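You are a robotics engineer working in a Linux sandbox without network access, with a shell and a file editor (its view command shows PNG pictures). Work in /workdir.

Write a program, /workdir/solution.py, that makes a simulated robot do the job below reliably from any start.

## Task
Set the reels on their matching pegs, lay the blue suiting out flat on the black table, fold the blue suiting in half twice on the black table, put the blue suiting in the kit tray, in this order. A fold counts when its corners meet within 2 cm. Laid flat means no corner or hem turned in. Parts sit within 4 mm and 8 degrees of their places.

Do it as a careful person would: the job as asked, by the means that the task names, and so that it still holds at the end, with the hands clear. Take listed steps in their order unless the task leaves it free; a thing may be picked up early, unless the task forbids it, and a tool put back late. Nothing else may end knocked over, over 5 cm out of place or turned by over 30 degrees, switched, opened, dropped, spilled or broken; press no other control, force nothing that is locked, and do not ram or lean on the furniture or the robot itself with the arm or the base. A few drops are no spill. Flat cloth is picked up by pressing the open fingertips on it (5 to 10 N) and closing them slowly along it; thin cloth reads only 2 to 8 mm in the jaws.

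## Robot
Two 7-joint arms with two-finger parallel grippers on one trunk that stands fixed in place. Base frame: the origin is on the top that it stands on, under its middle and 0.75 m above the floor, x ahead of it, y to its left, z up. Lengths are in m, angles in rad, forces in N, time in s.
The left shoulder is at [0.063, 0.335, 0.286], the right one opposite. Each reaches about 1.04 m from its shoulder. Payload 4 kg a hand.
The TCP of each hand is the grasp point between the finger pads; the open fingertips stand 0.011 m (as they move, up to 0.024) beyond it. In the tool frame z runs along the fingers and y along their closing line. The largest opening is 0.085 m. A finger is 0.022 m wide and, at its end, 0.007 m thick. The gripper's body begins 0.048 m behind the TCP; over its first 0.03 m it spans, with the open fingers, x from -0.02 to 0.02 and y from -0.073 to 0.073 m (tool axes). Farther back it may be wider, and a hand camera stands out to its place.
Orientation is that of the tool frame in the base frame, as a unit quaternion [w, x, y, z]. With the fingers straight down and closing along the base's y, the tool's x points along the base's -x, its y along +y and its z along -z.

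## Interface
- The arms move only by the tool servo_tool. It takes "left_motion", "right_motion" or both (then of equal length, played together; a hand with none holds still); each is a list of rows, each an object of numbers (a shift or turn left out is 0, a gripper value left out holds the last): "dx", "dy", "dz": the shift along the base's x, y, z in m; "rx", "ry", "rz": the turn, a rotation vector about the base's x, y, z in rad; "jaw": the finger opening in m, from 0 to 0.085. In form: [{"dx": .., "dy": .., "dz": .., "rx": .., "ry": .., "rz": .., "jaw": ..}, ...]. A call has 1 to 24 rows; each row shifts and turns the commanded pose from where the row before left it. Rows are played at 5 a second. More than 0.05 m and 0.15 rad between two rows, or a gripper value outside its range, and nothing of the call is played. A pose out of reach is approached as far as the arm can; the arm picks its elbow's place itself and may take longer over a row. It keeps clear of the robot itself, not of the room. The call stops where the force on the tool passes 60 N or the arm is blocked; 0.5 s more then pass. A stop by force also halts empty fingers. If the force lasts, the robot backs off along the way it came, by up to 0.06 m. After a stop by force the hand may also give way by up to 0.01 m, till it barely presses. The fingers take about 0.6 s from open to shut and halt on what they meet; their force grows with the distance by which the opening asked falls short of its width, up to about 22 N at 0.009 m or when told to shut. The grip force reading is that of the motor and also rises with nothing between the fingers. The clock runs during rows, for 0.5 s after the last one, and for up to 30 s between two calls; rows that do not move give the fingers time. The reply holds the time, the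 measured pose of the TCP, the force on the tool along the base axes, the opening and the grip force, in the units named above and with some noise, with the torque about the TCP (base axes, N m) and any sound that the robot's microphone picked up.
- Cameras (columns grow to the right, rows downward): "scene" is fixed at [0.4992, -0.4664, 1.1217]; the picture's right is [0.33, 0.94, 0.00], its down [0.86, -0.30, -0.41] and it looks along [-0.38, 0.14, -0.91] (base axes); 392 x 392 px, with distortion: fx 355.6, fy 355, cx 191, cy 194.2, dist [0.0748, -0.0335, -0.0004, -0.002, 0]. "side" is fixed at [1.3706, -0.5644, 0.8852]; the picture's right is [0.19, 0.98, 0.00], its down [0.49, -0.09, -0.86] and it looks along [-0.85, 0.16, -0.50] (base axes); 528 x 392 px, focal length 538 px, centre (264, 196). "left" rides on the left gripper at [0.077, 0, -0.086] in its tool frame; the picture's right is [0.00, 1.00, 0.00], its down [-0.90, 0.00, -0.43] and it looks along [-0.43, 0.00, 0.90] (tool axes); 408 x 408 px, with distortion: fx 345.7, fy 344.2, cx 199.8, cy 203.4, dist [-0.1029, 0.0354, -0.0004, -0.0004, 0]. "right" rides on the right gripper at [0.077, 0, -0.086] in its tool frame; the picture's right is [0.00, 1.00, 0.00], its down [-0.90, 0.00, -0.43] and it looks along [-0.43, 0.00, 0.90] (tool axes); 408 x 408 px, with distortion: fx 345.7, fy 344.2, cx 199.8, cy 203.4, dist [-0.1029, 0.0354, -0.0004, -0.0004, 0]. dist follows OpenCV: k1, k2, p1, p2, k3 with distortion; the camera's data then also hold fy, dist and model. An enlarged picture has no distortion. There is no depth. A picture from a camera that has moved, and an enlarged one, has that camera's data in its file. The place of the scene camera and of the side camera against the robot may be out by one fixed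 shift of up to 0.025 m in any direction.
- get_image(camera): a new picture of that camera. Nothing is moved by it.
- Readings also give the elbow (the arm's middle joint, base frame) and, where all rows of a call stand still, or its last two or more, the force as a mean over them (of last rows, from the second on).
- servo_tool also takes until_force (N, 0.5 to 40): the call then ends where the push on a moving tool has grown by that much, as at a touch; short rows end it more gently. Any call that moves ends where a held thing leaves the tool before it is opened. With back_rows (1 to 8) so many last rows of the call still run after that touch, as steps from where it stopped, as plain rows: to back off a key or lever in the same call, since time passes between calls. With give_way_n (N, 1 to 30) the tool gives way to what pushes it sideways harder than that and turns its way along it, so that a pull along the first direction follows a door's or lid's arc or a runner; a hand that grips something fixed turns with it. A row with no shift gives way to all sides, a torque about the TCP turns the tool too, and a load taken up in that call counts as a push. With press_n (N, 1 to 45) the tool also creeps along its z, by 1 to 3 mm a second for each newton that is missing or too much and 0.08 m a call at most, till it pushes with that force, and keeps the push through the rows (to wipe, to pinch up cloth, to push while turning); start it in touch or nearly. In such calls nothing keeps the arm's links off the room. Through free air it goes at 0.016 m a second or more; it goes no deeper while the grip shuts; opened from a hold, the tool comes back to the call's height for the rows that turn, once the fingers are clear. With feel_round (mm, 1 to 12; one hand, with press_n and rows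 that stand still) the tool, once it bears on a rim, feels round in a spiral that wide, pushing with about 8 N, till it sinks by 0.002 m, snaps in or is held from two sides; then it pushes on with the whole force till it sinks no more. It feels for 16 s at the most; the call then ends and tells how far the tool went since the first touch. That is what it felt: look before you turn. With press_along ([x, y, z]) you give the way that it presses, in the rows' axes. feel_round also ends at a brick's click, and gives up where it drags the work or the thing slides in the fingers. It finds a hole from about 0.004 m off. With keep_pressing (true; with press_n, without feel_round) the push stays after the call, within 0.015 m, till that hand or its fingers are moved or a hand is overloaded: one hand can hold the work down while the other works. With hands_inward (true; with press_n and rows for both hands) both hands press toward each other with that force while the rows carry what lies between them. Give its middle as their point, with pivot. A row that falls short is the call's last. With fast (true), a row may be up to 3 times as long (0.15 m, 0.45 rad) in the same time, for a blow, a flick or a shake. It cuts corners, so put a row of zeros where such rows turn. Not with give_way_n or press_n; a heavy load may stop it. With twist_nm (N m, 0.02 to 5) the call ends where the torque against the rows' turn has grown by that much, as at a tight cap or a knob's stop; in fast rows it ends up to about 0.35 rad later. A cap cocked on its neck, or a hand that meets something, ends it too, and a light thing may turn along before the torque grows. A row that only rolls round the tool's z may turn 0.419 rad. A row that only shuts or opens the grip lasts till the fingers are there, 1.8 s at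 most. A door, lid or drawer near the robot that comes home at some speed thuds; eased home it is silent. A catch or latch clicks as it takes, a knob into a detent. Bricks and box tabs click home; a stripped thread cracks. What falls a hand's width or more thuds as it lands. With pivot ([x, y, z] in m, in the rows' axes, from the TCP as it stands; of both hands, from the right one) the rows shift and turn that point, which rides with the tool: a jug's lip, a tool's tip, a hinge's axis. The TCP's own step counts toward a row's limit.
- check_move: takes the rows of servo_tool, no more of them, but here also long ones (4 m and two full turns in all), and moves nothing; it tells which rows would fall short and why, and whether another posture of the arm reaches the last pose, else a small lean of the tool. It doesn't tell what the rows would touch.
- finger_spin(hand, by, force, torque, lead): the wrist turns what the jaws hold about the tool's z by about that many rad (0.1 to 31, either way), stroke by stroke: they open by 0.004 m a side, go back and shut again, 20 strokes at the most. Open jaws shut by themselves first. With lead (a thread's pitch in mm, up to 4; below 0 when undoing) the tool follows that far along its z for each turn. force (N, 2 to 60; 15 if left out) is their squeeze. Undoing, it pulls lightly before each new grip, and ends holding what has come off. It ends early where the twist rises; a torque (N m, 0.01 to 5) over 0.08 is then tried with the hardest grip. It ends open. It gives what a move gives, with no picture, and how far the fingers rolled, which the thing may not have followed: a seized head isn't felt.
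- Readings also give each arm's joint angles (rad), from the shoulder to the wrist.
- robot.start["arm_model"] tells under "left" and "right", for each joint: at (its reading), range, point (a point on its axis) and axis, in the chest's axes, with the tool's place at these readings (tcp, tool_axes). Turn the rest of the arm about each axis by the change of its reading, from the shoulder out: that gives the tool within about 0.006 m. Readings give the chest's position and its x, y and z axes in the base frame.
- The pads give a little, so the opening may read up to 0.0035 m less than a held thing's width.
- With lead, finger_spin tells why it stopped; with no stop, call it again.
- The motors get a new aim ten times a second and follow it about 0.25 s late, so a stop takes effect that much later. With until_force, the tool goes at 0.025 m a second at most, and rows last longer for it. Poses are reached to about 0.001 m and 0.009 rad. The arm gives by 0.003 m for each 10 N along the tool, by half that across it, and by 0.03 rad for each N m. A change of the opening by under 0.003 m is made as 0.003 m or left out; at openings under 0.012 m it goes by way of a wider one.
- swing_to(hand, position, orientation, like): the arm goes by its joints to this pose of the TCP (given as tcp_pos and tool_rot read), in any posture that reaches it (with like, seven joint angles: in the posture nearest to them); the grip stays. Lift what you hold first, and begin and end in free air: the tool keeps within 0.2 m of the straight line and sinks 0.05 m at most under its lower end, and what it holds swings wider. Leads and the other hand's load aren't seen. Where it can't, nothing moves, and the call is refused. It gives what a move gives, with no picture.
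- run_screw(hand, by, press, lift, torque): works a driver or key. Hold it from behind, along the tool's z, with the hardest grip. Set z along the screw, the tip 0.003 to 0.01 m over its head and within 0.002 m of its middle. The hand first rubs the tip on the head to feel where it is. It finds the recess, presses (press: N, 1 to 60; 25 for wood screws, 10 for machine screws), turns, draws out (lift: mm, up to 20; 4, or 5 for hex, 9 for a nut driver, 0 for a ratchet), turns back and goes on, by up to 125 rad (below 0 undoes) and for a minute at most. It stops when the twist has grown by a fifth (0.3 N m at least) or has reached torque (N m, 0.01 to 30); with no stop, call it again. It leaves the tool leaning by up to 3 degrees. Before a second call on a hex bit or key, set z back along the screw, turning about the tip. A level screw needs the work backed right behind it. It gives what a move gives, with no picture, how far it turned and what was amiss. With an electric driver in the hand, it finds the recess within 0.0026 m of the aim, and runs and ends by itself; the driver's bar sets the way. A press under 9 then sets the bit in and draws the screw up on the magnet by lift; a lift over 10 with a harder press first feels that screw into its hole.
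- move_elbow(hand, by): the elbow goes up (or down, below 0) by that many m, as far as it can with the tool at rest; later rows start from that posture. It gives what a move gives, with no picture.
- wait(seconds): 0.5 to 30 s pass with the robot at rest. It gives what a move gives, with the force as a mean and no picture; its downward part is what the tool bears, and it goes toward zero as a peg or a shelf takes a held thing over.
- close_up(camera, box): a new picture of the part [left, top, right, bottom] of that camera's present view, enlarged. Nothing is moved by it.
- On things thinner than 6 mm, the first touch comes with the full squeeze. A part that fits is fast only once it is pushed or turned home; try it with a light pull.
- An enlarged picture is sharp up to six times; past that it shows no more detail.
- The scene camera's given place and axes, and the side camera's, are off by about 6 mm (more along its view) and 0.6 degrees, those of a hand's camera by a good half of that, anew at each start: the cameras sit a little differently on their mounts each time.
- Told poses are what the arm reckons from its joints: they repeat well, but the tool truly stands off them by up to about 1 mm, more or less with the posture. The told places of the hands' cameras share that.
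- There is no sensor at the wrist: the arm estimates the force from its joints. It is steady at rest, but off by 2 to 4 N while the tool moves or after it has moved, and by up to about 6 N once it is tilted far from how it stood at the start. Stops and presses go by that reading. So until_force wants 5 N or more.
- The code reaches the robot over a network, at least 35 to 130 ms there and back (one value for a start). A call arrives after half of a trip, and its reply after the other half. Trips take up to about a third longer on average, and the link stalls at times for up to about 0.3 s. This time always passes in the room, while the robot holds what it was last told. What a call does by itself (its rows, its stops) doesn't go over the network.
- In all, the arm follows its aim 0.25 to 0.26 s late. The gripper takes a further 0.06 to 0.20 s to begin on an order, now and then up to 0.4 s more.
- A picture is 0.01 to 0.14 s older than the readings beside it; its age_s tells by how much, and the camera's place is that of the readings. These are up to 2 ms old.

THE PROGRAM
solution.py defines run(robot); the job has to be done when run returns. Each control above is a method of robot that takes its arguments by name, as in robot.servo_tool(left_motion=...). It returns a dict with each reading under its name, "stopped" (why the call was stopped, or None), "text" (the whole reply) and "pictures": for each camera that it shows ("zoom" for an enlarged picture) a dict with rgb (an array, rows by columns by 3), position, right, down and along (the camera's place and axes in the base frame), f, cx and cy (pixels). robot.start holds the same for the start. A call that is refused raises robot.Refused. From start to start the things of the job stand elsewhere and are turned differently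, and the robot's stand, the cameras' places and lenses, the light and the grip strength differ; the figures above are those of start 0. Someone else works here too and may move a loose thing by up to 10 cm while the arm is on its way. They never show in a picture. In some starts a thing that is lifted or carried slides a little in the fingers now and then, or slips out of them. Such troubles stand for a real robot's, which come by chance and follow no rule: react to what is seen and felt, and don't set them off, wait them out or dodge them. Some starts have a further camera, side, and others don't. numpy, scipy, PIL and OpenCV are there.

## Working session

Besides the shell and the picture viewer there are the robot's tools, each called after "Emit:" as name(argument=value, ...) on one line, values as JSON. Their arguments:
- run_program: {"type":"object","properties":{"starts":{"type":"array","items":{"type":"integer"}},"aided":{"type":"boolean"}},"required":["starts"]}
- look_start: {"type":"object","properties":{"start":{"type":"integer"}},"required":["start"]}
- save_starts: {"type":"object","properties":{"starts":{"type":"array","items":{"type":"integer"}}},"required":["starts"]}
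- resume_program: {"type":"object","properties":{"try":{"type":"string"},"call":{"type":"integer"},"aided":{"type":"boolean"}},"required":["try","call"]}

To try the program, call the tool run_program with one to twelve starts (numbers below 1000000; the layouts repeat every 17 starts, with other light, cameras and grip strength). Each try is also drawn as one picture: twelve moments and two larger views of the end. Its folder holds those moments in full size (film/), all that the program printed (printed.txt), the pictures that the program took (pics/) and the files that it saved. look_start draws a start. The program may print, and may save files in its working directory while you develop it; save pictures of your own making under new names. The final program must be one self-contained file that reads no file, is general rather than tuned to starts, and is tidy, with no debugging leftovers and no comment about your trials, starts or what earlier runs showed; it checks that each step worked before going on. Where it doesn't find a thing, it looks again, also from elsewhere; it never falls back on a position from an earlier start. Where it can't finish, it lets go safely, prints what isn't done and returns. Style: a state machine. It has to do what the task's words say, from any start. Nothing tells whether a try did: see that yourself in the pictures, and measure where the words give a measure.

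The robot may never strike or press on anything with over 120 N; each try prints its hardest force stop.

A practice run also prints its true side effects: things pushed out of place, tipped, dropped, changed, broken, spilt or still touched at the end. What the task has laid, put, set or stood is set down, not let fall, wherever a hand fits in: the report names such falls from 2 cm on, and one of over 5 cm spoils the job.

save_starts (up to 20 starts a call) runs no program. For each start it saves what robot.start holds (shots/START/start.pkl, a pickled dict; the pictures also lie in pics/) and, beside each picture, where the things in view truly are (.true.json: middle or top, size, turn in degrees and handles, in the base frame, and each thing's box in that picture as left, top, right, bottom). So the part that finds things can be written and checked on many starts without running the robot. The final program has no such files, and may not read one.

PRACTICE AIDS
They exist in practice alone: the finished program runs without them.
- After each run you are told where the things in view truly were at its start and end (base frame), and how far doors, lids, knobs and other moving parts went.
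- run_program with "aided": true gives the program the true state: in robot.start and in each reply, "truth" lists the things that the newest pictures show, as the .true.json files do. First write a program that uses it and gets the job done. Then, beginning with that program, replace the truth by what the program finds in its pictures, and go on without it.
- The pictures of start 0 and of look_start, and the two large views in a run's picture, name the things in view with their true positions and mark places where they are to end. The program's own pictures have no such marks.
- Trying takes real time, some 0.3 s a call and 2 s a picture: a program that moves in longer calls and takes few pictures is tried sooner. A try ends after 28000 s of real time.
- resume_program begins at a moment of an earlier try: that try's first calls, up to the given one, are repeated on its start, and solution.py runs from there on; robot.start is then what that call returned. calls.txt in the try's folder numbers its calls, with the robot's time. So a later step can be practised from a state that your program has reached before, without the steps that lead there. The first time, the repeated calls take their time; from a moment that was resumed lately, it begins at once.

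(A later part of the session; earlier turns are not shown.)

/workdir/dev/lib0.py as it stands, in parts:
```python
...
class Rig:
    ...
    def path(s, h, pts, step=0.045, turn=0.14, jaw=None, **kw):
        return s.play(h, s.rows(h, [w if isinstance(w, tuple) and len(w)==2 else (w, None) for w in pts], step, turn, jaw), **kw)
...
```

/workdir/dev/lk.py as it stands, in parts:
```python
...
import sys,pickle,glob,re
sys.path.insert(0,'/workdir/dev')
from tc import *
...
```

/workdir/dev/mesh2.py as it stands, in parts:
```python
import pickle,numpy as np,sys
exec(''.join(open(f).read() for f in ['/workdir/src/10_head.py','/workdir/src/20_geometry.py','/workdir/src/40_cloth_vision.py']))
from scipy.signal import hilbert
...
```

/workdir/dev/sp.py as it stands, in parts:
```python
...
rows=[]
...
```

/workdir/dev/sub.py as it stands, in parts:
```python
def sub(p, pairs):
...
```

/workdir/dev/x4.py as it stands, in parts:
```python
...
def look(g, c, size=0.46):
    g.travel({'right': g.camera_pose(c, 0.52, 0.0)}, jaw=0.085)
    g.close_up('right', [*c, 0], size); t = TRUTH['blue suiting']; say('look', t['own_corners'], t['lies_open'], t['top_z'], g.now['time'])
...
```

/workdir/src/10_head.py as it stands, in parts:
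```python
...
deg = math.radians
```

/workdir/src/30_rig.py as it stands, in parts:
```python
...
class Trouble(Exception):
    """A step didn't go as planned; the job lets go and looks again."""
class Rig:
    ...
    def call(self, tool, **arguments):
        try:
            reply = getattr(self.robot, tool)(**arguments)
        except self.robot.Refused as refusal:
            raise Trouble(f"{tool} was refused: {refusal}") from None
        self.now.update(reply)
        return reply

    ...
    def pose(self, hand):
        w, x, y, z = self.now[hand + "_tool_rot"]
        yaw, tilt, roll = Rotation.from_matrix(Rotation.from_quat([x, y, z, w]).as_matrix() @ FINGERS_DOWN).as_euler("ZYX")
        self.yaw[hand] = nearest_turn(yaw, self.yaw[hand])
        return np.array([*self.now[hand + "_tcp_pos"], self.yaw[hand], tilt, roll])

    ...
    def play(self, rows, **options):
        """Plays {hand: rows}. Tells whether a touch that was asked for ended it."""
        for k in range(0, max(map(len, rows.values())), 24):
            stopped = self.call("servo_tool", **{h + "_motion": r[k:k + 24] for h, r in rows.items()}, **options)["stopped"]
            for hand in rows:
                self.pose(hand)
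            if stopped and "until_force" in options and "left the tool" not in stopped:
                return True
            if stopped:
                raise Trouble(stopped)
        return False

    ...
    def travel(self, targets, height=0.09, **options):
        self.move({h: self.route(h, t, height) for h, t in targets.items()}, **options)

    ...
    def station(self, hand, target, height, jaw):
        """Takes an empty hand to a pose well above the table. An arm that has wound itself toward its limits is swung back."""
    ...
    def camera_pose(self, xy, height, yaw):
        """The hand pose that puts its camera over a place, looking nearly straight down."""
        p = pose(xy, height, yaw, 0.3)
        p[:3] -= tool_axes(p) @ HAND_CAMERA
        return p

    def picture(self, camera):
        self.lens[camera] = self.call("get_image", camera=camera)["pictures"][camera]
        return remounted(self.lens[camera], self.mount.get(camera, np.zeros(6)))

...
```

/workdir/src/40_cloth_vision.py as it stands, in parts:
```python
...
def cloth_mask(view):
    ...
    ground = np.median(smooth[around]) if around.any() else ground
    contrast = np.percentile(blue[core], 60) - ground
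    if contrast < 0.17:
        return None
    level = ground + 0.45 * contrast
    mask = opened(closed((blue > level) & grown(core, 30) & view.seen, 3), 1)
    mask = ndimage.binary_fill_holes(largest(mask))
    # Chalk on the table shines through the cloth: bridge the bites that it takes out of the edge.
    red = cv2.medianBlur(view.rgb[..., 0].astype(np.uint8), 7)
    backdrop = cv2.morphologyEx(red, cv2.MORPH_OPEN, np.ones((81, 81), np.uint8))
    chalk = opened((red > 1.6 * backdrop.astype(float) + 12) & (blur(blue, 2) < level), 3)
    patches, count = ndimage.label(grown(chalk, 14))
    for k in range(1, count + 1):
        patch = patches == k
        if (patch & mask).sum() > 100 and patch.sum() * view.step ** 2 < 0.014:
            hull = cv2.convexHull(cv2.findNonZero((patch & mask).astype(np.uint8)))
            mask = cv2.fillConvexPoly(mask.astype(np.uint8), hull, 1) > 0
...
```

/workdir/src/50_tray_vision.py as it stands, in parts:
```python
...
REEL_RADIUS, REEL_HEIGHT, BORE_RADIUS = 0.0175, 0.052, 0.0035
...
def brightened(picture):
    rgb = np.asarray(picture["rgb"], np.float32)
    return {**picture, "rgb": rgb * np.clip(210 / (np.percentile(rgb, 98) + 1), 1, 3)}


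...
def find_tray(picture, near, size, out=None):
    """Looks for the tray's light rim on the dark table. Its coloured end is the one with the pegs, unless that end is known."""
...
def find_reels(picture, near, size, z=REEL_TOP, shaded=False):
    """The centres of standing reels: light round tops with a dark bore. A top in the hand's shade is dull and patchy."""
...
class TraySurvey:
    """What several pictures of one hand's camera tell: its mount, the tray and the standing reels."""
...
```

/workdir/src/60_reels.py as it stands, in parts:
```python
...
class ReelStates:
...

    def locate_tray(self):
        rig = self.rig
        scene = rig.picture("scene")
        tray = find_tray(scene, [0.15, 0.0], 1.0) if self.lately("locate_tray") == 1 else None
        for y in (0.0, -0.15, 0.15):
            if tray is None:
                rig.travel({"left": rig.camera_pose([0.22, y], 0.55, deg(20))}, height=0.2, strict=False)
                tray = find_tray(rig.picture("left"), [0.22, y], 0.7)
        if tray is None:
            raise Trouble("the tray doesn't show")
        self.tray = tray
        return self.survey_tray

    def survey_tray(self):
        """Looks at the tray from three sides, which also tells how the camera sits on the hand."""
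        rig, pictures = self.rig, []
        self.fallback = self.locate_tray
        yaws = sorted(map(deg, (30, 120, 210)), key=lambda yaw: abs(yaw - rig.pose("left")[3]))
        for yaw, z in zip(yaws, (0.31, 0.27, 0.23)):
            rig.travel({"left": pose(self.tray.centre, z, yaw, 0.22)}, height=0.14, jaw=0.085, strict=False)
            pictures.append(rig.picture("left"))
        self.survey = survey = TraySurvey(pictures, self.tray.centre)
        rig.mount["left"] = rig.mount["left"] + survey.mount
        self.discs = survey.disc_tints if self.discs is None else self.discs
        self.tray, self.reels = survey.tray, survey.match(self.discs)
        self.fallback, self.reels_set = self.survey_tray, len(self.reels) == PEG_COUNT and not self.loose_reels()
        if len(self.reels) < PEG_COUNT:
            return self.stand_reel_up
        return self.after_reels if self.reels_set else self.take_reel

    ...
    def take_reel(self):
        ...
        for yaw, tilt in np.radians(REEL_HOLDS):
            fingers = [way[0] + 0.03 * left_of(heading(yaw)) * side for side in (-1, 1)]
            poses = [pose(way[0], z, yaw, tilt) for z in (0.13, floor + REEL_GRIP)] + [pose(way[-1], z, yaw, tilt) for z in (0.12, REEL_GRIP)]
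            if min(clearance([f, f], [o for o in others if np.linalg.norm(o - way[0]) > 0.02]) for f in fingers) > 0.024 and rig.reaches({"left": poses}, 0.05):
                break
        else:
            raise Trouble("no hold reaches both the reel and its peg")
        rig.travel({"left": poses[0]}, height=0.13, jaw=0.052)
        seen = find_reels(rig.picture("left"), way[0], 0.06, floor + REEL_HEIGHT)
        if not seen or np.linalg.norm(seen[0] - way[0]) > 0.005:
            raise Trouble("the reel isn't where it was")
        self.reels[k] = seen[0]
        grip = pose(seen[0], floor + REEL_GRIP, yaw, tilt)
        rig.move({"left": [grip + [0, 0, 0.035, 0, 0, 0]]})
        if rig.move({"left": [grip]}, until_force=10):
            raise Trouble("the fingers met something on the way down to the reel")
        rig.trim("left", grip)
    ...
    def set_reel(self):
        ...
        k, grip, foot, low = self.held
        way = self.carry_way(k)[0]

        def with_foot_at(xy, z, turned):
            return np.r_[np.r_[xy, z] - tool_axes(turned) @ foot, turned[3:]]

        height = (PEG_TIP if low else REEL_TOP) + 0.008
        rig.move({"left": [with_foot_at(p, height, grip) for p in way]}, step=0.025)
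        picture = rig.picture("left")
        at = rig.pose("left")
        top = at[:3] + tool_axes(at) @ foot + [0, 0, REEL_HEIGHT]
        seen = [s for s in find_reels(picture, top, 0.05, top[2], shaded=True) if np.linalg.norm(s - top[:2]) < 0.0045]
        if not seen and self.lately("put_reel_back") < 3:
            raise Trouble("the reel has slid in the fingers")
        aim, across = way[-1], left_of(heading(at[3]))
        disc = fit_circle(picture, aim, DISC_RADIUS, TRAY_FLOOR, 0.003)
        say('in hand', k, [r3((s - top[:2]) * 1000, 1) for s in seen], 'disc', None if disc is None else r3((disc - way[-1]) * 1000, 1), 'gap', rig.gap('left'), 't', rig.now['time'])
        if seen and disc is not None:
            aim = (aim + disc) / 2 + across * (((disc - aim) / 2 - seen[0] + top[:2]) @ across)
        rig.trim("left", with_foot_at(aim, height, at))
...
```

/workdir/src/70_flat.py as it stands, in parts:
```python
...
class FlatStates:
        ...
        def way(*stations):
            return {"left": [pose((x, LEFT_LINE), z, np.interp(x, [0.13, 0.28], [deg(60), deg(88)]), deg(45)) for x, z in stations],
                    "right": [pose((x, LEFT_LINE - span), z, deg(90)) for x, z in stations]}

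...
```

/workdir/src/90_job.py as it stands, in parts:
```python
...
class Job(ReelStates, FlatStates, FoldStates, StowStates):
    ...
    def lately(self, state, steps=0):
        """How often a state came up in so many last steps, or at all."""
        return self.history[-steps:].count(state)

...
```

```bash
cd /workdir && cat dev/f5.py; python dev/f5.py 059 062 064 2>&1 | tail -70
```

```text
# fold 1: seen and true offsets
import sys,glob,re,numpy as np
rows=[];X=[];Z=[]
for run in sys.argv[1:]:
  for r in sorted(glob.glob('/workdir/runs/%s_*'%run)):
    T=open(r+'/log.txt').read().split('\n')
    for i,l in enumerate(T):
        if not l.startswith('   T flat'): continue
        seg=[]
        for m in T[i+1:]:
            if m.startswith('   T flat') or re.match(r'[a-z_]+: ',m): break
            seg.append(m)
            if m.startswith('   T left'): break
        if not seg or not seg[-1].startswith('   T left'): continue
        hems=[eval(m[6:]) for m in seg if m.startswith('  hem')]
        g=lambda tag:[np.array(eval(re.match(r'   T \w+ (\[\[.*?\]\])',m).group(1))) for m in seg if m.startswith('   T '+tag)][-1]
        aside=float([m for m in seg if m.startswith('  aside ')][0].split()[1])*1000
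        a,b=hems[0],hems[-1]
        if None in (a['left'],a['right'],b['left'],b['right']): print(r[-3:],'none',hems); continue
        sl,sr=b['left'][1]-a['left'][1],b['right'][1]-a['right'][1]
        G,K,F=g('gripped'),g('look'),g('left')
        tl,tr=K[3,1]-G[2,1],K[0,1]-G[1,1]
        slack=np.clip(2+(sl-sr)/4,0,5)
        print(r[-3:],len(hems)-1,'seen L%3d R%3d true L%3d R%3d | moved L%3d R%3d | top moved L%3d R%3d | low moved y L%3d R%3d x L%3d R%3d | low x seen %3d %3d true %3d %3d | top x %3d %3d |'%(sl,sr,tl,tr,aside+slack,aside-slack,F[2,1]-G[2,1],F[1,1]-G[1,1],F[3,1]-K[3,1],F[0,1]-K[0,1],F[3,0]-K[3,0],F[0,0]-K[0,0],b['left'][0]-380,b['right'][0]-380,K[3,0]-380,K[0,0]-380,F[2,0]-380,F[1,0]-380),'L',(F[2]-F[3])[:2],'R',(F[1]-F[0])[:2])
        rows.append((sl,sr,tl,tr,aside+slack,(F[2]-F[3])[1])); Z.append((aside,sl,sr,b["left"][0]-380,b["right"][0]-380,*(F[2]-F[3])[:2],*(F[1]-F[0])[:2])); X.append((b["left"][0]-380,b["right"][0]-380,aside+slack-max(sl,sr+1),0,(F[2]-F[3])[0],(F[1]-F[0])[0]))
R=np.array(rows,float); ok=np.abs(R[:,5])<15; R=R[ok]
print('seen-true L',(R[:,0]-R[:,2]).mean(),(R[:,0]-R[:,2]).std(),'R',(R[:,1]-R[:,3]).mean(),(R[:,1]-R[:,3]).std())
for name,p in (('left only',R[:,0]),('mean',R[:,:2].mean(1)),('3:1',0.75*R[:,0]+0.25*R[:,1]),('half left',0.5*R[:,0]),('none',0*R[:,0]),('true',R[:,2])):
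    e=R[:,5]-(R[:,4]-p); print(name,e.mean().round(1),e.std().round(1))
for k in (-2,0,1,2,3):
    p=np.maximum(R[:,0],R[:,1]+k); e=R[:,5]-(R[:,4]-p); print('max',k,e.mean().round(1),e.std().round(1))
    p=(np.maximum(R[:,0],R[:,1]+k)+R[:,1])/2; e=R[:,5]-(R[:,4]-p); print('   maxmean',k,e.mean().round(1),e.std().round(1))
X=np.array(X,float); X=X[(np.abs(X[:,4:]).max(1)<17)]
for name,y in (('Lx',X[:,4]),('Rx',X[:,5])):
    A=np.c_[np.ones(len(X)),np.clip(-X[:,0],5,25)-5,np.clip(-X[:,1],5,25)-5,X[:,2]]
    c=np.linalg.lstsq(A,y,rcond=None)[0]; print(name,c.round(2),(y-A@c).std().round(1),y.std().round(1))
A=np.c_[np.ones(len(R)),R[:,4],R[:,0],R[:,1]]; c=np.linalg.lstsq(A,R[:,5],rcond=None)[0]; print('Ly on 1,moved,seenL,seenR',c.round(2),(R[:,5]-A@c).std().round(1))
Z=np.array(Z,float); Z=Z[np.abs(Z[:,5:]).max(1)<17]
A=np.c_[np.ones(len(Z)),Z[:,0]-Z[:,1:3].mean(1),Z[:,1:3].mean(1),np.clip(-Z[:,3],5,25)-5,np.clip(-Z[:,4],5,25)-5]
for k,name in enumerate(('Lx','Ly','Rx','Ry')):
    y=Z[:,5+k]; c=np.linalg.lstsq(A,y,rcond=None)[0]; print(name,'on 1,net,mean,deepL,deepR',c.round(2),(y-A@c).std().round(1),y.std().round(1))
539 1 seen L  9 R  7 true L 13 R  9 | moved L  8 R  3 | top moved L  8 R  4 | low moved y L  1 R  1 x L  3 R -2 | low x seen -20 -15 true -20 -11 | top x -14 -13 | L [ 3 -6] R [ 0 -6]
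540 1 seen L -3 R -5 true L -3 R -7 | moved L  0 R -4 | top moved L  2 R -4 | low moved y L  0 R -1 x L  2 R  2 | low x seen -19 -17 true -19 -18 | top x -14 -14 | L [3 5] R [2 4]
542 2 seen L  7 R  8 true L  8 R  6 | moved L  7 R  4 | top moved L  9 R  1 | low moved y L  2 R  0 x L  4 R -1 | low x seen  -4   0 true  -1  -1 | top x   1  -3 | L [-2 -1] R [-1 -5]
544 1 seen L  5 R  1 true L  4 R  3 | moved L  4 R -2 | top moved L  3 R -1 | low moved y L  0 R -2 x L  3 R  3 | low x seen -24 -15 true -24 -11 | top x -19  -8 | L [ 2 -1] R [ 0 -2]
545 1 seen L  7 R  6 true L 11 R  2 | moved L  7 R  2 | top moved L 11 R  3 | low moved y L  1 R  0 x L  0 R  0 | low x seen -25 -19 true -27 -14 | top x -21 -14 | L [ 6 -1] R [0 1]
547 1 seen L  3 R  4 true L  8 R  6 | moved L  3 R  0 | top moved L  4 R -2 | low moved y L  0 R  0 x L  0 R  1 | low x seen -15 -17 true -15 -14 | top x -14 -16 | L [ 1 -4] R [-3 -8]
548 2 seen L  6 R 19 true L 24 R 17 | moved L 11 R 11 | top moved L 15 R 10 | low moved y L  1 R -2 x L  1 R  5 | low x seen -22  -1 true -24   1 | top x -22   0 | L [  1 -10] R [-6 -5]
549 1 seen L  2 R  9 true L 12 R  8 | moved L  4 R  3 | top moved L  5 R  5 | low moved y L -1 R -1 x L  1 R  1 | low x seen -40 -30 true -40 -29 | top x -36 -29 | L [ 3 -6] R [-1 -2]
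551 2 seen L 10 R  8 true L 10 R  7 | moved L  9 R  4 | top moved L 10 R  3 | low moved y L  1 R -2 x L  3 R  1 | low x seen  -5   0 true  -5   4 | top x -10   3 | L [-8 -1] R [-2 -2]
552 3 seen L  4 R  2 true L  3 R  1 | moved L  3 R -1 | top moved L  3 R -2 | low moved y L  0 R -1 x L  0 R  1 | low x seen  11   9 true  12  10 | top x   9   9 | L [-3  0] R [-2 -2]
553 3 seen L 11 R  9 true L  7 R  7 | moved L 10 R  5 | top moved L  9 R  9 | low moved y L  0 R -1 x L  5 R  1 | low x seen -14  -4 true -13  -5 | top x -19  -7 | L [-11   2] R [-3  3]
554 2 seen L  9 R 13 true L 14 R  9 | moved L 10 R  8 | top moved L 13 R  7 | low moved y L  0 R -3 x L  4 R  3 | low x seen -20   4 true -22   3 | top x -19  -4 | L [-1 -1] R [-10   1]
555 2 seen L  9 R  6 true L 14 R  7 | moved L  8 R  3 | top moved L 10 R  3 | low moved y L  4 R  5 x L  9 R 10 | low x seen   2   2 true   2   7 | top x  -9   3 | L [-20  -8] R [-14  -9]
555 2 seen L  9 R  9 true L 10 R  6 | moved L  9 R  5 | top moved L  9 R  4 | low moved y L  2 R  0 x L  5 R  2 | low x seen  -8  -4 true  -9   1 | top x  -8  -2 | L [-4 -3] R [-5 -2]
556 2 seen L  1 R -1 true L -1 R -6 | moved L  2 R -2 | top moved L  4 R -2 | low moved y L  0 R -2 x L  0 R  3 | low x seen  -6  -5 true  -7  -1 | top x  -9  -1 | L [-2  5] R [-3  6]
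557 2 seen L  1 R 18 true L  8 R 17 | moved L  7 R  7 | top moved L 11 R 10 | low moved y L -6 R  0 x L  5 R 12 | low x seen -40   3 true -57   4 | top x -38   2 | L [14  9] R [-14  -7]
558 2 seen L  8 R  6 true L 13 R  4 | moved L  7 R  2 | top moved L  8 R  3 | low moved y L  2 R  0 x L  1 R  6 | low x seen  -1   4 true  -1   7 | top x -11   5 | L [-11  -7] R [-8 -1]
559 2 seen L  6 R  8 true L  9 R  6 | moved L  6 R  3 | top moved L  2 R  5 | low moved y L  0 R -1 x L  0 R  2 | low x seen -12  -2 true -14   0 | top x -17  -1 | L [-3 -7] R [-3  0]
560 2 seen L 13 R  7 true L 11 R  4 | moved L 11 R  4 | top moved L 11 R  5 | low moved y L  1 R  0 x L  2 R -1 | low x seen  -8  -2 true  -8   0 | top x -11   0 | L [-5 -1] R [1 1]
561 2 seen L 11 R  3 true L  5 R -1 | moved L  9 R  1 | top moved L  8 R -1 | low moved y L  1 R  0 x L  2 R -1 | low x seen  -2  -4 true   0   3 | top x  -1  -2 | L [-3  2] R [-4  0]
562 2 seen L  9 R 15 true L 20 R 11 | moved L 10 R  9 | top moved L 15 R  9 | low moved y L  1 R -1 x L  3 R  1 | low x seen -21  -1 true -23   1 | top x -18  -2 | L [ 2 -6] R [-4 -1]
563 1 seen L  0 R -2 true L -4 R -1 | moved L -1 R -6 | top moved L -1 R -6 | low moved y L  2 R -1 x L -1 R 10 | low x seen -22 -21 true -23 -16 | top x -22 -13 | L [2 1] R [-7 -4]
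564 2 seen L  9 R  8 true L 14 R  5 | moved L  5 R  0 | top moved L  5 R  0 | low moved y L  1 R  0 x L  0 R  3 | low x seen -13  -7 true -13  -7 | top x -16 -15 | L [ -3 -10] R [-11  -5]
566 2 seen L  8 R  9 true L 11 R  5 | moved L  4 R  1 | top moved L  7 R  0 | low moved y L  1 R -2 x L -1 R  7 | low x seen -11  -6 true -11  -2 | top x -15  -3 | L [-3 -5] R [-8 -3]
567 1 seen L  7 R 21 true L 24 R 21 | moved L  8 R  8 | top moved L  7 R  9 | low moved y L -1 R -1 x L -2 R  9 | low x seen -37 -10 true -40  -5 | top x -41 -11 | L [  1 -16] R [-15 -11]
567 1 seen L  3 R 16 true L 11 R 17 | moved L  4 R  4 | top moved L  5 R  6 | low moved y L -1 R  0 x L -6 R 13 | low x seen -40  -7 true -44  -5 | top x -36  -6 | L [14 -5] R [-14 -11]
568 2 seen L  2 R 20 true L 19 R 16 | moved L  5 R  5 | top moved L 11 R  6 | low moved y L  0 R -4 x L -2 R 11 | low x seen -26  -4 true -29  -2 | top x -27  -7 | L [ 4 -8] R [-16  -6]
570 1 seen L  3 R -1 true L  1 R -3 | moved L -1 R -7 | top moved L -1 R -7 | low moved y L  0 R -1 x L -2 R  6 | low x seen -25 -20 true -22 -21 | top x -24 -16 | L [ 0 -2] R [-1 -3]
572 1 seen L  0 R  3 true L  4 R -6 | moved L -2 R -5 | top moved L  0 R -5 | low moved y L  0 R  0 x L  0 R  4 | low x seen -29 -25 true -31 -24 | top x -23 -19 | L [ 8 -4] R [1 1]
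573 1 seen L -2 R  3 true L  2 R  4 | moved L -3 R -4 | top moved L  2 R -3 | low moved y L  0 R -1 x L -1 R  3 | low x seen  -2  -8 true  -4  -4 | top x  -8  -7 | L [-3  0] R [-6 -6]
574 2 seen L -1 R  5 true L  7 R  4 | moved L -3 R -4 | top moved L  0 R -4 | low moved y L  0 R -2 x L -1 R  9 | low x seen -28 -14 true -26 -12 | top x -25 -14 | L [ 2 -7] R [-11  -6]
seen-true L -3.533333333333333 5.560175856531478 R 1.8666666666666667 2.404625172916191
left only -2.7 4.6
mean -1.8 4.1
3:1 -2.2 4.1
half left -5.3 5.3
none -8.0 6.6
true 0.8 3.0
max -2 -0.3 5.0
   maxmean -2 -0.6 5.2
max 0 0.5 5.2
   maxmean 0 -0.2 5.4
max 1 1.0 5.4
   maxmean 1 0.1 5.5
max 2 1.6 5.5
   maxmean 2 0.4 5.5
max 3 2.4 5.6
   maxmean 3 0.8 5.6
Lx [-5.91  0.39  0.09 -0.29] 3.7 5.7
Rx [-2.77 -0.06  0.28  0.73] 2.8 5.1
Ly on 1,moved,seenL,seenR [ 0.33  1.1  -1.   -0.49] 3.7
Lx on 1,net,mean,deepL,deepR [-3.8   0.01 -0.33  0.63 -0.22] 3.7 5.7
Ly on 1,net,mean,deepL,deepR [ 5.47  1.1  -0.76  0.13 -0.38] 3.6 5.0
Rx on 1,net,mean,deepL,deepR [-1.56  1.31  0.16 -0.35  0.61] 2.9 5.1
Ry on 1,net,mean,deepL,deepR [ 2.2   1.04 -0.19 -0.06 -0.01] 3.1 4.0
```

```bash
cd /workdir && cp -r src src_bak_064b && cat > /tmp/e1.py <<'EOF'
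import sys; sys.path.insert(0,'/workdir/dev')
from sub import sub
sub('src/30_rig.py', [
('''            stopped = self.call("servo_tool", **{h + "_motion": r[k:k + 24] for h, r in rows.items()}, **options)["stopped"]
            for hand in rows:
                self.pose(hand)
''','''            stopped = self.call("servo_tool", **{h + "_motion": r[k:k + 24] for h, r in rows.items()}, **options)["stopped"]
            for hand, r in rows.items():
                self.yaw[hand] += sum(row.get("rz", 0.0) for row in r[k:k + 24]) / 2  # it stands somewhere along that turn
                self.pose(hand)
'''),
])
sub('src/40_cloth_vision.py', [
('view.rgb[..., 0].astype(np.uint8)', 'np.minimum(view.rgb[..., 0], 255).astype(np.uint8)'),
])
sub('src/60_reels.py', [
(('    def locate_tray(self):','        if tray is None:\n            raise Trouble("the tray doesn'), '''    def look(self, camera):
        return brightened(self.rig.picture(camera))

    def locate_tray(self):
        rig, out = self.rig, None if self.discs is None else self.tray.out
        tray = find_tray(self.look("scene"), [0.15, 0.0], 1.0) if self.lately("locate_tray") == 1 else None
        for y in (0.0, -0.15, 0.15):
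            if tray is None:
                rig.station("left", rig.camera_pose([0.22, y], 0.55, deg(20)), 0.2, 0.085)
                tray = find_tray(self.look("left"), [0.22, y], 0.7, out)
'''),
('''            rig.travel({"left": pose(self.tray.centre, z, yaw, 0.22)}, height=0.14, jaw=0.085, strict=False)
            pictures.append(rig.picture("left"))
        self.survey = survey = TraySurvey(pictures, self.tray.centre)
''','''            rig.station("left", pose(self.tray.centre, z, yaw, 0.22), 0.14, 0.085)
            pictures.append(self.look("left"))
        self.survey = survey = TraySurvey(pictures, self.tray, self.discs is not None)
'''),
('find_reels(rig.picture("left"), way[0], 0.06, floor + REEL_HEIGHT)', 'find_reels(self.look("left"), way[0], 0.06, floor + REEL_HEIGHT, shaded=True)'),
('''        picture = rig.picture("left")
        at = rig.pose("left")
''','''        picture = self.look("left")
        at = rig.pose("left")
'''),
('< 0.0045]', '< 0.006]'),
])
EOF
cat dev/sub.py; python /tmp/e1.py; sed -n 14,45p src/60_reels.py; cat dev/sp.py
```

```text
def sub(p, pairs):
    s=open(p).read()
    for a,b in pairs:
        if isinstance(a,tuple):
            i=s.index(a[0]); j=s.index(a[1],i) if a[1] else len(s); s=s[:i]+b+s[j:]
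        else:
            assert s.count(a)==1,(p,a,s.count(a)); s=s.replace(a,b)
    open(p,'w').write(s)


class ReelStates:
    """The left hand sets the reels on their pegs."""

    def look(self, camera):
        return brightened(self.rig.picture(camera))

    def locate_tray(self):
        rig, out = self.rig, None if self.discs is None else self.tray.out
        tray = find_tray(self.look("scene"), [0.15, 0.0], 1.0) if self.lately("locate_tray") == 1 else None
        for y in (0.0, -0.15, 0.15):
            if tray is None:
                rig.station("left", rig.camera_pose([0.22, y], 0.55, deg(20)), 0.2, 0.085)
                tray = find_tray(self.look("left"), [0.22, y], 0.7, out)
        if tray is None:
            raise Trouble("the tray doesn't show")
        self.tray = tray
        return self.survey_tray

    def survey_tray(self):
        """Looks at the tray from three sides, which also tells how the camera sits on the hand."""
        rig, pictures = self.rig, []
        self.fallback = self.locate_tray
        yaws = sorted(map(deg, (30, 120, 210)), key=lambda yaw: abs(yaw - rig.pose("left")[3]))
        for yaw, z in zip(yaws, (0.31, 0.27, 0.23)):
            rig.station("left", pose(self.tray.centre, z, yaw, 0.22), 0.14, 0.085)
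            pictures.append(self.look("left"))
        self.survey = survey = TraySurvey(pictures, self.tray, self.discs is not None)
        rig.mount["left"] = rig.mount["left"] + survey.mount
        self.discs = survey.disc_tints if self.discs is None else self.discs
        self.tray, self.reels = survey.tray, survey.match(self.discs)
# statistics of spreads
import sys,glob,re,numpy as np
rows=[]
for run in sys.argv[1:]:
  for r in sorted(glob.glob('/workdir/runs/%s_*'%run)):
    T=open(r+'/log.txt').read().split('\n')
    for i,l in enumerate(T):
        if not l.startswith('  pair'): continue
        m=re.match(r'  pair score (\S+) hem (\S+) \[(\S+), (\S+)\] (\w+) .*facing \[(\S+), (\S+)\].*left \[(\S+), (\S+)\] \[(\S+), (\S+)\]',l)
        if not m: continue
        before=float([t for t in T[:i] if t.startswith('look')][-1].split()[3])
        res='';sp=''
        for j,t in enumerate(T[i+1:]):
            if t.startswith('  spread'): sp=re.sub(r' t .*','',t[9:]).replace('0.00','').replace('span ','')
            if re.match(r'[a-z_]+: ',t): res='<'+t[:40]+'>'; break
            if t.startswith('  quad'):
                res=[q for q in T[:i+1+j] if q.startswith('look')][-1].split()[3]+(' FLAT' if 'FLAT' in T[i+2+j] else ''); break
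        g=m.groups()
        rows.append((float(g[0]),r[-3:],before,g[1],g[2],g[3],g[4][0],'f',g[5],'L',g[9][:-2],g[10][:-2],sp,'->',res))
for x in sorted(rows): print(*x)
```

```bash
cd /workdir && ls runs/064_start569; head -c 1500 runs/064_start569/calls.txt; echo; grep -h untwist runs/06[24]_*/log.txt | head -40; python dev/sp.py 062 064 | head -120
```

```text
calls.txt
film
film.png
log.pkl
log.txt
pics
printed.txt
solution.py
1 0.1 s get_image
2 3.5 s servo_tool
3 3.6 s get_image
4 7.0 s servo_tool
5 7.0 s get_image
6 10.4 s servo_tool
7 10.4 s get_image
8 13.6 s servo_tool
9 13.7 s get_image
10 19.1 s servo_tool
11 20.0 s servo_tool
12 20.1 s get_image
13 24.5 s servo_tool
14 24.5 s get_image
15 26.4 s servo_tool
16 26.4 s get_image
17 27.4 s servo_tool
18 28.1 s servo_tool
19 28.4 s get_image
20 30.6 s check_move
21 30.7 s check_move
22 30.8 s check_move
23 30.8 s check_move
24 33.2 s servo_tool
25 33.3 s get_image
26 34.1 s servo_tool
27 36.1 s servo_tool
28 36.8 s servo_tool
29 38.4 s servo_tool
30 40.6 s servo_tool
31 40.6 s get_image
32 43.2 s servo_tool
33 45.2 s servo_tool
34 46.7 s servo_tool
35 47.5 s servo_tool
36 48.8 s servo_tool
37 48.9 s get_image
38 49.9 s servo_tool
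39 49.9 s get_image
40 50.9 s servo_tool
41 51.7 s servo_tool
42 51.7 s get_image
43 54.8 s servo_tool
44 55.8 s servo_tool
45 55.8 s get_image
46 56.8 s servo_tool
47 56.8 s get_image
48 58.0 s servo_tool
49 58.8 s servo_tool
50 58.8 s get_image
51 61.6 s servo_tool
52 62.6 s servo_tool
53 62.7 s get_image
54 63.6 s servo_tool
55 63.7 s get_image
56 64.7 s servo_tool
57 65.4 s servo_tool
58 65.5 s get_image
59 68.8 s servo_tool
60 68.8 s get_image
61 69.8 s servo_tool
62 70.5 s servo_tool
63 70.6 s get_image
64 72.1 s servo_tool
65 72.2 s get_image
66 73.2 s servo_tool
67 73.2 s get_image
68 74.2 s servo_tool
69 75.0 s servo_tool
70 75.0 s get_image
71 78.1 s servo_tool
72 79.1 s servo_tool
73 79.1 s get_image
74 80.1
  untwist right True [0.77, 0.94, -0.35, 0.96, 0.04, 2.05, -2.23] [-1.09, 0.21, -0.29, 1.83, 0.07, 1.12, -0.8] [-0.0, -0.0, 0.0, -0.003, -0.001, 0.004]
  untwist right False [-0.02, -0.45, 0.96, 1.7, 0.13, 1.51, 0.89] [-1.45, -0.13, 0.1, 1.68, -0.28, 1.56, 1.46] [0.001, -0.0, -0.0, 0.0, -0.003, 0.001]
  untwist left False [0.58, 0.79, -0.55, 1.34, -0.04, 0.63, 0.79] [0.79, 0.72, -0.15, 1.35, -0.52, 0.68, 1.12] [0.0, 0.0, -0.0, 0.002, 0.003, -0.002]
  untwist right False [0.3, -0.6, 1.0, 1.67, 0.32, 1.56, 0.63] [-1.42, -0.1, 0.11, 1.66, -0.29, 1.55, 1.44] [0.0, -0.0, 0.0, 0.003, 0.001, 0.003]
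  untwist right True [0.74, 0.91, -0.11, 0.98, -0.01, 2.05, -2.02] [-1.06, 0.21, -0.26, 1.83, 0.06, 1.12, -0.78] [0.0, -0.0, -0.0, 0.003, -0.006, 0.003]
  untwist right False [0.12, -0.51, 0.99, 1.68, 0.22, 1.52, 0.78] [-1.46, -0.11, 0.09, 1.66, -0.29, 1.56, 1.46] [-0.0, -0.0, -0.0, -0.006, -0.003, -0.002]
  untwist right True [0.81, 1.06, -0.22, 0.83, 0.07, 2.05, -2.06] [-1.07, 0.21, -0.27, 1.83, 0.06, 1.12, -0.79] [-0.0, -0.0, -0.001, -0.003, -0.004, 0.001]
  untwist right False [-1.06, 0.58, 0.7, 0.84, -0.07, 1.81, -1.5] [-1.13, 0.57, 0.52, 0.82, 0.03, 1.81, -1.56] [-0.0, -0.0, -0.0, -0.004, -0.001, -0.001]
  untwist right False [-3.02, -0.42, -1.59, 1.4, -0.13, 1.78, -1.74] [-0.67, 0.12, 0.18, 1.43, 0.2, 1.79, -2.26] [-0.001, -0.0, -0.0, 0.0, -0.005, 0.002]
  untwist left False [1.17, 0.76, 0.55, 1.37, -1.09, 0.94, 1.45] [0.8, 0.72, -0.14, 1.34, -0.52, 0.7, 1.12] [0.0, -0.001, 0.001, -0.002, -0.003, 0.0]
  untwist right False [-3.06, -0.62, -1.41, 1.32, -0.33, 1.88, -1.58] [-0.52, 0.18, 0.31, 1.36, 0.16, 1.81, -2.29] [0.0, -0.0, 0.001, 0.001, -0.003, 0.004]
  untwist right False [-0.76, 0.49, 0.97, 1.08, -0.1, 1.74, -1.49] [-1.06, 0.4, 0.38, 1.06, 0.15, 1.75, -1.71] [-0.0, 0.0, -0.0, -0.004, 0.001, -0.001]
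  untwist left False [0.58, 0.79, -0.55, 1.34, -0.05, 0.62, 0.8] [0.8, 0.72, -0.14, 1.34, -0.52, 0.7, 1.12] [-0.0, 0.0, 0.001, 0.002, -0.001, 0.003]
  untwist right False [-3.0, -0.52, -1.45, 1.4, -0.23, 1.8, -1.63] [-0.63, 0.13, 0.21, 1.42, 0.2, 1.79, -2.27] [-0.0, -0.0, 0.0, 0.0, -0.005, 0.0]
  untwist right False [-3.06, -0.4, -1.68, 1.38, -0.12, 1.78, -1.77] [-0.62, 0.13, 0.25, 1.42, 0.2, 1.79, -2.26] [-0.0, 0.0, -0.0, -0.002, -0.005, -0.002]
  untwist right False [-3.04, -0.42, -1.64, 1.38, -0.12, 1.78, -1.76] [-0.61, 0.13, 0.26, 1.41, 0.19, 1.79, -2.25] [0.0, -0.0, -0.0, 0.001, -0.003, 0.004]
  untwist right False [-3.06, -0.64, -1.3, 1.38, -0.34, 1.86, -1.46] [-0.61, 0.13, 0.26, 1.41, 0.2, 1.79, -2.25] [-0.0, -0.0, 0.001, 0.0, -0.001, 0.0]
  untwist right False [0.05, 0.63, 1.73, 1.32, -0.34, 1.87, -1.55] [-0.62, 0.23, 0.28, 1.29, 0.18, 1.81, -2.21] [-0.0, 0.0, 0.0, 0.004, -0.001, 0.001]
  untwist left False [0.58, 0.79, -0.55, 1.34, -0.06, 0.63, 0.8] [0.79, 0.72, -0.14, 1.35, -0.53, 0.69, 1.13] [-0.0, -0.0, -0.0, 0.001, 0.001, 0.004]
  untwist left False [0.59, 0.78, -0.53, 1.34, -0.08, 0.63, 0.81] [0.8, 0.72, -0.14, 1.34, -0.52, 0.7, 1.12] [-0.0, -0.0, 0.0, 0.002, -0.003, 0.001]
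  untwist right False [-3.06, -0.59, -1.47, 1.32, -0.3, 1.86, -1.62] [-0.53, 0.19, 0.31, 1.35, 0.17, 1.81, -2.28] [-0.0, 0.0, -0.0, -0.002, -0.001, 0.002]
  untwist right False [0.13, -0.51, 1.0, 1.68, 0.21, 1.52, 0.78] [-1.43, -0.11, 0.11, 1.66, -0.28, 1.56, 1.45] [0.0, -0.0, -0.0, 0.004, -0.001, -0.002]
  untwist right False [-3.06, -0.62, -1.41, 1.33, -0.33, 1.87, -1.57] [-0.54, 0.18, 0.29, 1.36, 0.17, 1.81, -2.29] [-0.0, 0.0, -0.001, -0.006, -0.005, -0.001]
  untwist left False [0.59, 0.78, -0.52, 1.35, -0.07, 0.62, 0.81] [0.8, 0.72, -0.14, 1.34, -0.52, 0.7, 1.12] [-0.001, 0.0, 0.001, -0.002, -0.003, 0.0]
  untwist right True [0.81, 1.01, -0.15, 0.88, 0.04, 2.05, -2.0] [-1.07, 0.21, -0.27, 1.83, 0.06, 1.11, -0.78] [0.0, -0.001, -0.001, -0.001, -0.004, -0.001]
  untwist right False [0.91, 0.48, -0.89, 1.1, 0.55, 1.97, -2.51] [1.59, 0.35, 0.32, 1.14, 0.15, 1.83, -2.12] [-0.0, -0.0, -0.0, 0.004, 0.001, -0.0]
  untwist right False [-1.04, 0.6, 0.73, 0.82, -0.09, 1.82, -1.49] [-1.13, 0.57, 0.5, 0.82, 0.04, 1.82, -1.57] [-0.0, -0.0, 0.0, -0.0, 0.003, -0.002]
0.155 553 0.37 0.2 0.0 0.2 F f 1.0 L 82 22 [24, 2] 0.198 False -> 0.67
0.165 563 0.29 0.17 0.3 0.9 F f 1.0 L 74 30 [68, 23] 0.187 False -> 0.42
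0.166 563 0.22 0.24 0.4 0.2 F f -1.0 L 98 22 [3, 15] 0.175 False -> <draw_back: too little of the suiting lie>
0.183 564 0.2 0.41 0.6 0.0 F f -0.9 L 74 22 [29, 2] 0.158 False -> 0.66
0.219 568 0.34 0.12 0.0 1.0 F f 0.9 L 74 30 [3, 15] 0.287 False -> <draw_back: too little of the suiting lie>
0.221 561 0.37 0.26 0.0 0.3 F f 1.0 L 82 22 [25, 2] 0.249 False -> 
0.23 564 0.32 0.32 0.0 0.7 F f -0.5 L 74 30 [2, 23] 0.231 False -> <draw_back: too little of the suiting lie>
0.236 552 0.28 0.94 0.4 0.0 F f 0.8 L 90 46 [23, 23] 0.136 False -> 0.44
0.242 561 0.3 0.49 0.5 0.3 F f -0.8 L 90 38 [2, 17] 0.102 False -> <draw_back: too little of the suiting lie>
0.243 559 0.29 0.5 0.0 1.0 F f 0.2 L 82 38 [19, 24] 0.218 False -> <draw_back: too little of the suiting lie>
0.255 568 0.32 0.36 0.3 1.0 F f 1.0 L 82 30 [34, 23] 0.169 False -> 0.41
0.272 573 0.24 0.34 0.9 1.0 F f 0.3 L 82 30  -> <spread: stopped in row 15 (left hand): t>
0.288 573 0.29 0.56 1.0 0.0 F f -0.9 L 106 22 [81, 29] 0.215 False -> 
0.295 552 0.44 0.06 1.0 0.4 F f 1.0 L 90 38 [19, 23] 0.148 False -> 0.51
0.329 570 0.34 0.58 0.2 0.7 F f 1.0 L 74 22 [24, 24] 0.213 False -> 0.8
0.334 553 0.53 0.68 0.5 0.0 F f -0.7 L 82 30  -> <spread: stopped in row 13 (left hand): t>
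0.346 552 0.34 0.89 1.0 0.0 F f -0.9 L 82 22 [15, 3] 0.186 False -> <draw_back: too little of the suiting lie>
0.368 557 0.98 0.94 1.0 1.0 T f 1.0 L 90 30 [15, 15] 0.254 True -> 1.0
0.389 563 0.42 0.71 0.4 1.0 F f 0.8 L 82 46 [19, 19] 0.287 False -> <draw_back: too little of the suiting lie>
0.391 566 0.56 0.93 0.1 1.0 F f 1.0 L 90 30 [15, 15] 0.206 False -> 0.98 FLAT
0.396 558 0.55 0.94 0.0 1.0 F f 1.0 L 90 30 [2, 2] 0.205 False -> 0.98 FLAT
0.409 570 0.35 0.78 0.0 0.7 F f 0.7 L 74 22 [35, 19] 0.254 False -> 
0.425 559 0.26 0.14 0.6 0.6 F f 0.9 L 74 22 [16, 4] 0.19 False -> <draw_back: too little of the suiting lie>
0.434 568 0.41 0.35 0.6 0.6 F f 1.0 L 90 38 [19, 11] 0.253 False -> 0.63
0.434 572 0.62 0.62 1.0 1.0 F f -1.0 L 74 30 [17, 24] 0.23 False -> 0.98
0.447 551 0.55 0.7 0.4 0.6 F f 1.0 L 90 22 [2, 2] 0.247 False -> 0.97
0.461 574 0.44 0.95 0.4 1.0 F f -0.5 L 58 30 [16, 16] 0.166 False -> 0.61
0.47 556 0.51 0.63 1.0 1.0 F f -1.0 L 82 38 [2, 24] 0.232 False -> 0.99 FLAT
0.477 557 0.99 0.94 1.0 1.0 T f 1.0 L 90 30 [19, 15] 0.256 True -> 1.0
0.484 552 0.51 0.63 1.0 0.7 F f -1.0 L 66 38 [15, 19] 0.127 False -> 0.73
0.502 557 0.55 0.8 0.5 1.0 F f -0.5 L 66 22 [15, 19] 0.142 False -> 0.75
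0.537 559 0.27 0.78 1.0 0.6 F f -0.8 L 106 22 [16, 29] 0.224 False -> <draw_back: too little of the suiting lie>
0.547 567 0.43 0.86 1.0 1.0 F f -0.7 L 74 46 [17, 17] 0.166 False -> 0.76
0.616 573 0.51 0.81 0.9 1.0 F f -1.0 L 66 30 [21, 21] 0.225 False -> 0.87
0.631 570 0.65 0.78 1.0 0.7 F f -0.9 L 66 30  -> <spread: stopped in row 24 (left hand): t>
0.669 568 0.76 0.84 1.0 1.0 F f -0.9 L 58 38  -> <spread: stopped in row 10 (left hand): t>
0.707 553 0.68 0.9 1.0 0.8 F f -0.9 L 58 38 [16, 2] 0.217 False -> 0.39
0.715 565 0.64 0.93 1.0 0.6 F f -0.8 L 58 38 [17, 28] 0.201 False -> 0.85
0.716 559 0.64 0.87 1.0 1.0 F f -0.9 L 66 30 [19, 16] 0.24 False -> 0.94
0.726 552 0.69 0.96 1.0 0.7 F f -0.9 L 58 38 [19, 19] 0.208 False -> 0.99 FLAT
0.764 555 0.52 0.94 0.5 1.0 T f 1.0 L 90 22 [19, 16] 0.234 True -> 1.0 FLAT
0.819 573 0.4 0.95 0.7 1.0 T f -0.4 L 66 22 [31, 31] 0.215 False -> <draw_back: too little of the suiting lie>
0.825 555 0.51 0.9 0.6 1.0 T f 1.0 L 98 22 [16, 19] 0.233 True -> 0.94
0.831 568 0.63 0.9 1.0 0.9 T f 1.0 L 90 30 [15, 15] 0.252 True -> 0.97
0.833 563 0.63 0.94 0.7 1.0 T f 1.0 L 98 22 [23, 49] 0.273 False -> 0.98
0.833 571 0.84 0.91 1.0 1.0 T f -1.0 L 50 38 [19, 19] 0.24 True -> 0.94
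0.84 564 0.62 0.83 0.3 0.5 F f -1.0 L 74 38 [17, 23] 0.235 False -> 0.92
0.857 564 0.92 0.92 1.0 1.0 T f 1.0 L 98 30 [2, 2] 0.254 True -> 0.96
0.858 562 0.7 0.94 1.0 0.9 T f -0.9 L 66 38 [16, 16] 0.232 True -> 0.98 FLAT
0.86 567 0.84 0.94 1.0 1.0 T f -1.0 L 50 38 [2, 17] 0.242 True -> 0.94
0.861 561 0.71 0.94 1.0 1.0 T f -0.9 L 58 30 [2, 84] 0.244 False -> 0.9
0.863 560 0.71 0.94 1.0 0.9 T f -0.9 L 58 30 [15, 15] 0.218 True -> 0.95
0.865 564 0.97 0.93 0.9 1.0 T f -0.3 L 58 22 [2, 23] 0.244 True -> 0.98
0.866 559 0.94 0.94 1.0 1.0 T f 1.0 L 90 30 [16, 19] 0.254 True -> 0.95
0.868 555 0.94 0.95 1.0 1.0 T f 1.0 L 82 30 [16, 16] 0.256 True -> 0.98 FLAT
0.869 551 0.97 0.95 1.0 1.0 T f 1.0 L 98 30 [2, 2] 0.252 True -> 0.99 FLAT
0.87 554 0.78 0.94 1.0 0.9 T f -0.9 L 58 30 [22, 19] 0.228 True -> 0.91
0.871 573 0.87 0.94 0.9 1.0 T f -1.0 L 58 38 [21, 21] 0.232 True -> 1.0
0.872 567 0.93 0.73 0.0 1.0 F f -1.0 L 74 46 [17, 2] 0.259 False -> 0.98
0.873 571 0.97 0.94 1.0 1.0 T f -1.0 L 50 30 [19, 19] 0.24 True -> 0.94
0.874 570 0.8 0.93 1.0 1.0 T f -0.4 L 66 38 [19, 0.0109] 0.242 False -> 0.98
0.875 553 0.95 0.95 1.0 1.0 T f -1.0 L 50 38 [16, 16] 0.24 True -> 1.0 FLAT
0.876 565 0.93 0.95 1.0 1.0 T f 1.0 L 90 30 [2, 2] 0.254 True -> 0.97
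1.084 574 0.62 0.7 0.7 1.0 F f -1.0 L 82 30 [19, 19] 0.256 False -> 0.96
1.105 567 0.72 0.9 1.0 1.0 F f -1.0 L 66 46 [17, 17] 0.236 False -> 0.96
1.111 571 0.93 0.96 0.7 1.0 F f -1.0 L 66 38 [19, 19] 0.226 False -> 
1.116 565 0.75 0.89 1.0 1.0 F f -1.0 L 74 30 [2, 2] 0.251 False -> 0.93
1.131 571 0.92 0.83 0.5 1.0 F f -1.0 L 58 38 [19, 19] 0.23 False -> 0.98
1.135 571 0.74 0.9 0.6 0.7 F f -0.8 L 74 38 [28, 19] 0.255 False -> 0.8
1.2 553 0.65 0.86 0.7 0.6 T f -1.0 L 74 30 [2, 2] 0.244 True -> 0.98
1.213 571 0.82 0.94 1.0 1.0 T f -0.9 L 66 30 [28, 19] 0.247 False -> 0.93
1.227 561 0.92 0.87 1.0 1.0 F f -1.0 L 58 38 [17, 17] 0.241 False -> 0.99 FLAT
1.239 553 0.95 0.9 0.9 1.0 F f 1.0 L 98 30 [2, 2] 0.243 False -> 0.95
1.24 559 0.88 0.94 1.0 1.0 F f -0.9 L 74 30 [16, 16] 0.255 False -> 0.99 FLAT
1.246 557 0.74 0.96 0.8 1.0 T f -1.0 L 66 38 [15, 15] 0.258 True -> 0.97
1.247 552 0.65 0.95 1.0 1.0 T f -1.0 L 82 30 [15, 15] 0.255 True -> 0.98 FLAT
1.249 571 0.91 0.94 1.0 1.0 F f -1.0 L 58 38 [19, 19] 0.231 False -> 0.9
1.257 560 0.95 0.93 1.0 1.0 F f -1.0 L 58 30 [15, 15] 0.241 False -> 0.96
1.265 561 0.79 0.94 1.0 1.0 T f -1.0 L 66 30 [17, 17] 0.246 True -> 0.92
1.268 563 0.97 0.95 1.0 1.0 T f -1.0 L 50 38 [15, 19] 0.244 True -> 0.98 FLAT
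1.336 554 0.91 0.89 0.9 1.0 F f -1.0 L 50 38 [19, 15] 0.243 False -> 0.99
1.353 561 0.9 0.93 1.0 1.0 F f -0.3 L 66 30 [2, 17] 0.226 False -> 0.89
1.374 571 0.9 0.94 1.0 1.0 F f -1.0 L 58 30 [25, 19] 0.253 False -> 0.93
2.0 553 0.98 0.88 1.0 0.7 T f -1.0 L 58 30 [16, 2] 0.244 True -> 0.95
2.0 554 0.99 0.89 1.0 0.8 T f -1.0 L 58 30 [19, 19] 0.239 True -> 1.0
2.0 557 0.97 0.89 1.0 0.0 T f -1.0 L 58 30 [19, 15] 0.214 True -> 0.98
2.0 557 0.99 0.87 0.3 1.0 T f -1.0 L 58 30 [15, 15] 0.24 True -> 1.0
2.0 557 1.0 0.96 1.0 1.0 T f -1.0 L 58 30 [23, 15] 0.235 True -> 0.95 FLAT
2.0 560 0.98 0.79 0.7 1.0 T f -1.0 L 58 38 [15, 21] 0.23 True -> 1.0 FLAT
2.0 564 0.97 0.95 1.0 1.0 F f -1.0 L 66 38 [2, 17] 0.23 False -> 0.98 FLAT
2.0 564 0.98 0.95 1.0 0.8 T f -1.0 L 50 38 [17, 2] 0.227 True -> <spread: stopped in row 20 (left hand): t>
2.0 565 0.97 0.61 0.0 1.0 T f -1.0 L 58 30 [2, 2] 0.238 True -> 1.0
2.0 568 0.96 0.87 1.0 0.7 T f -1.0 L 58 38 [19, 84] 0.238 False -> 0.99 FLAT
2.0 570 0.98 0.96 1.0 1.0 T f -0.9 L 50 22 [16, 16] 0.245 True -> 0.99
2.0 574 0.96 0.94 1.0 0.9 T f -1.0 L 58 38 [16, 16] 0.238 True -> 0.98 FLAT
```

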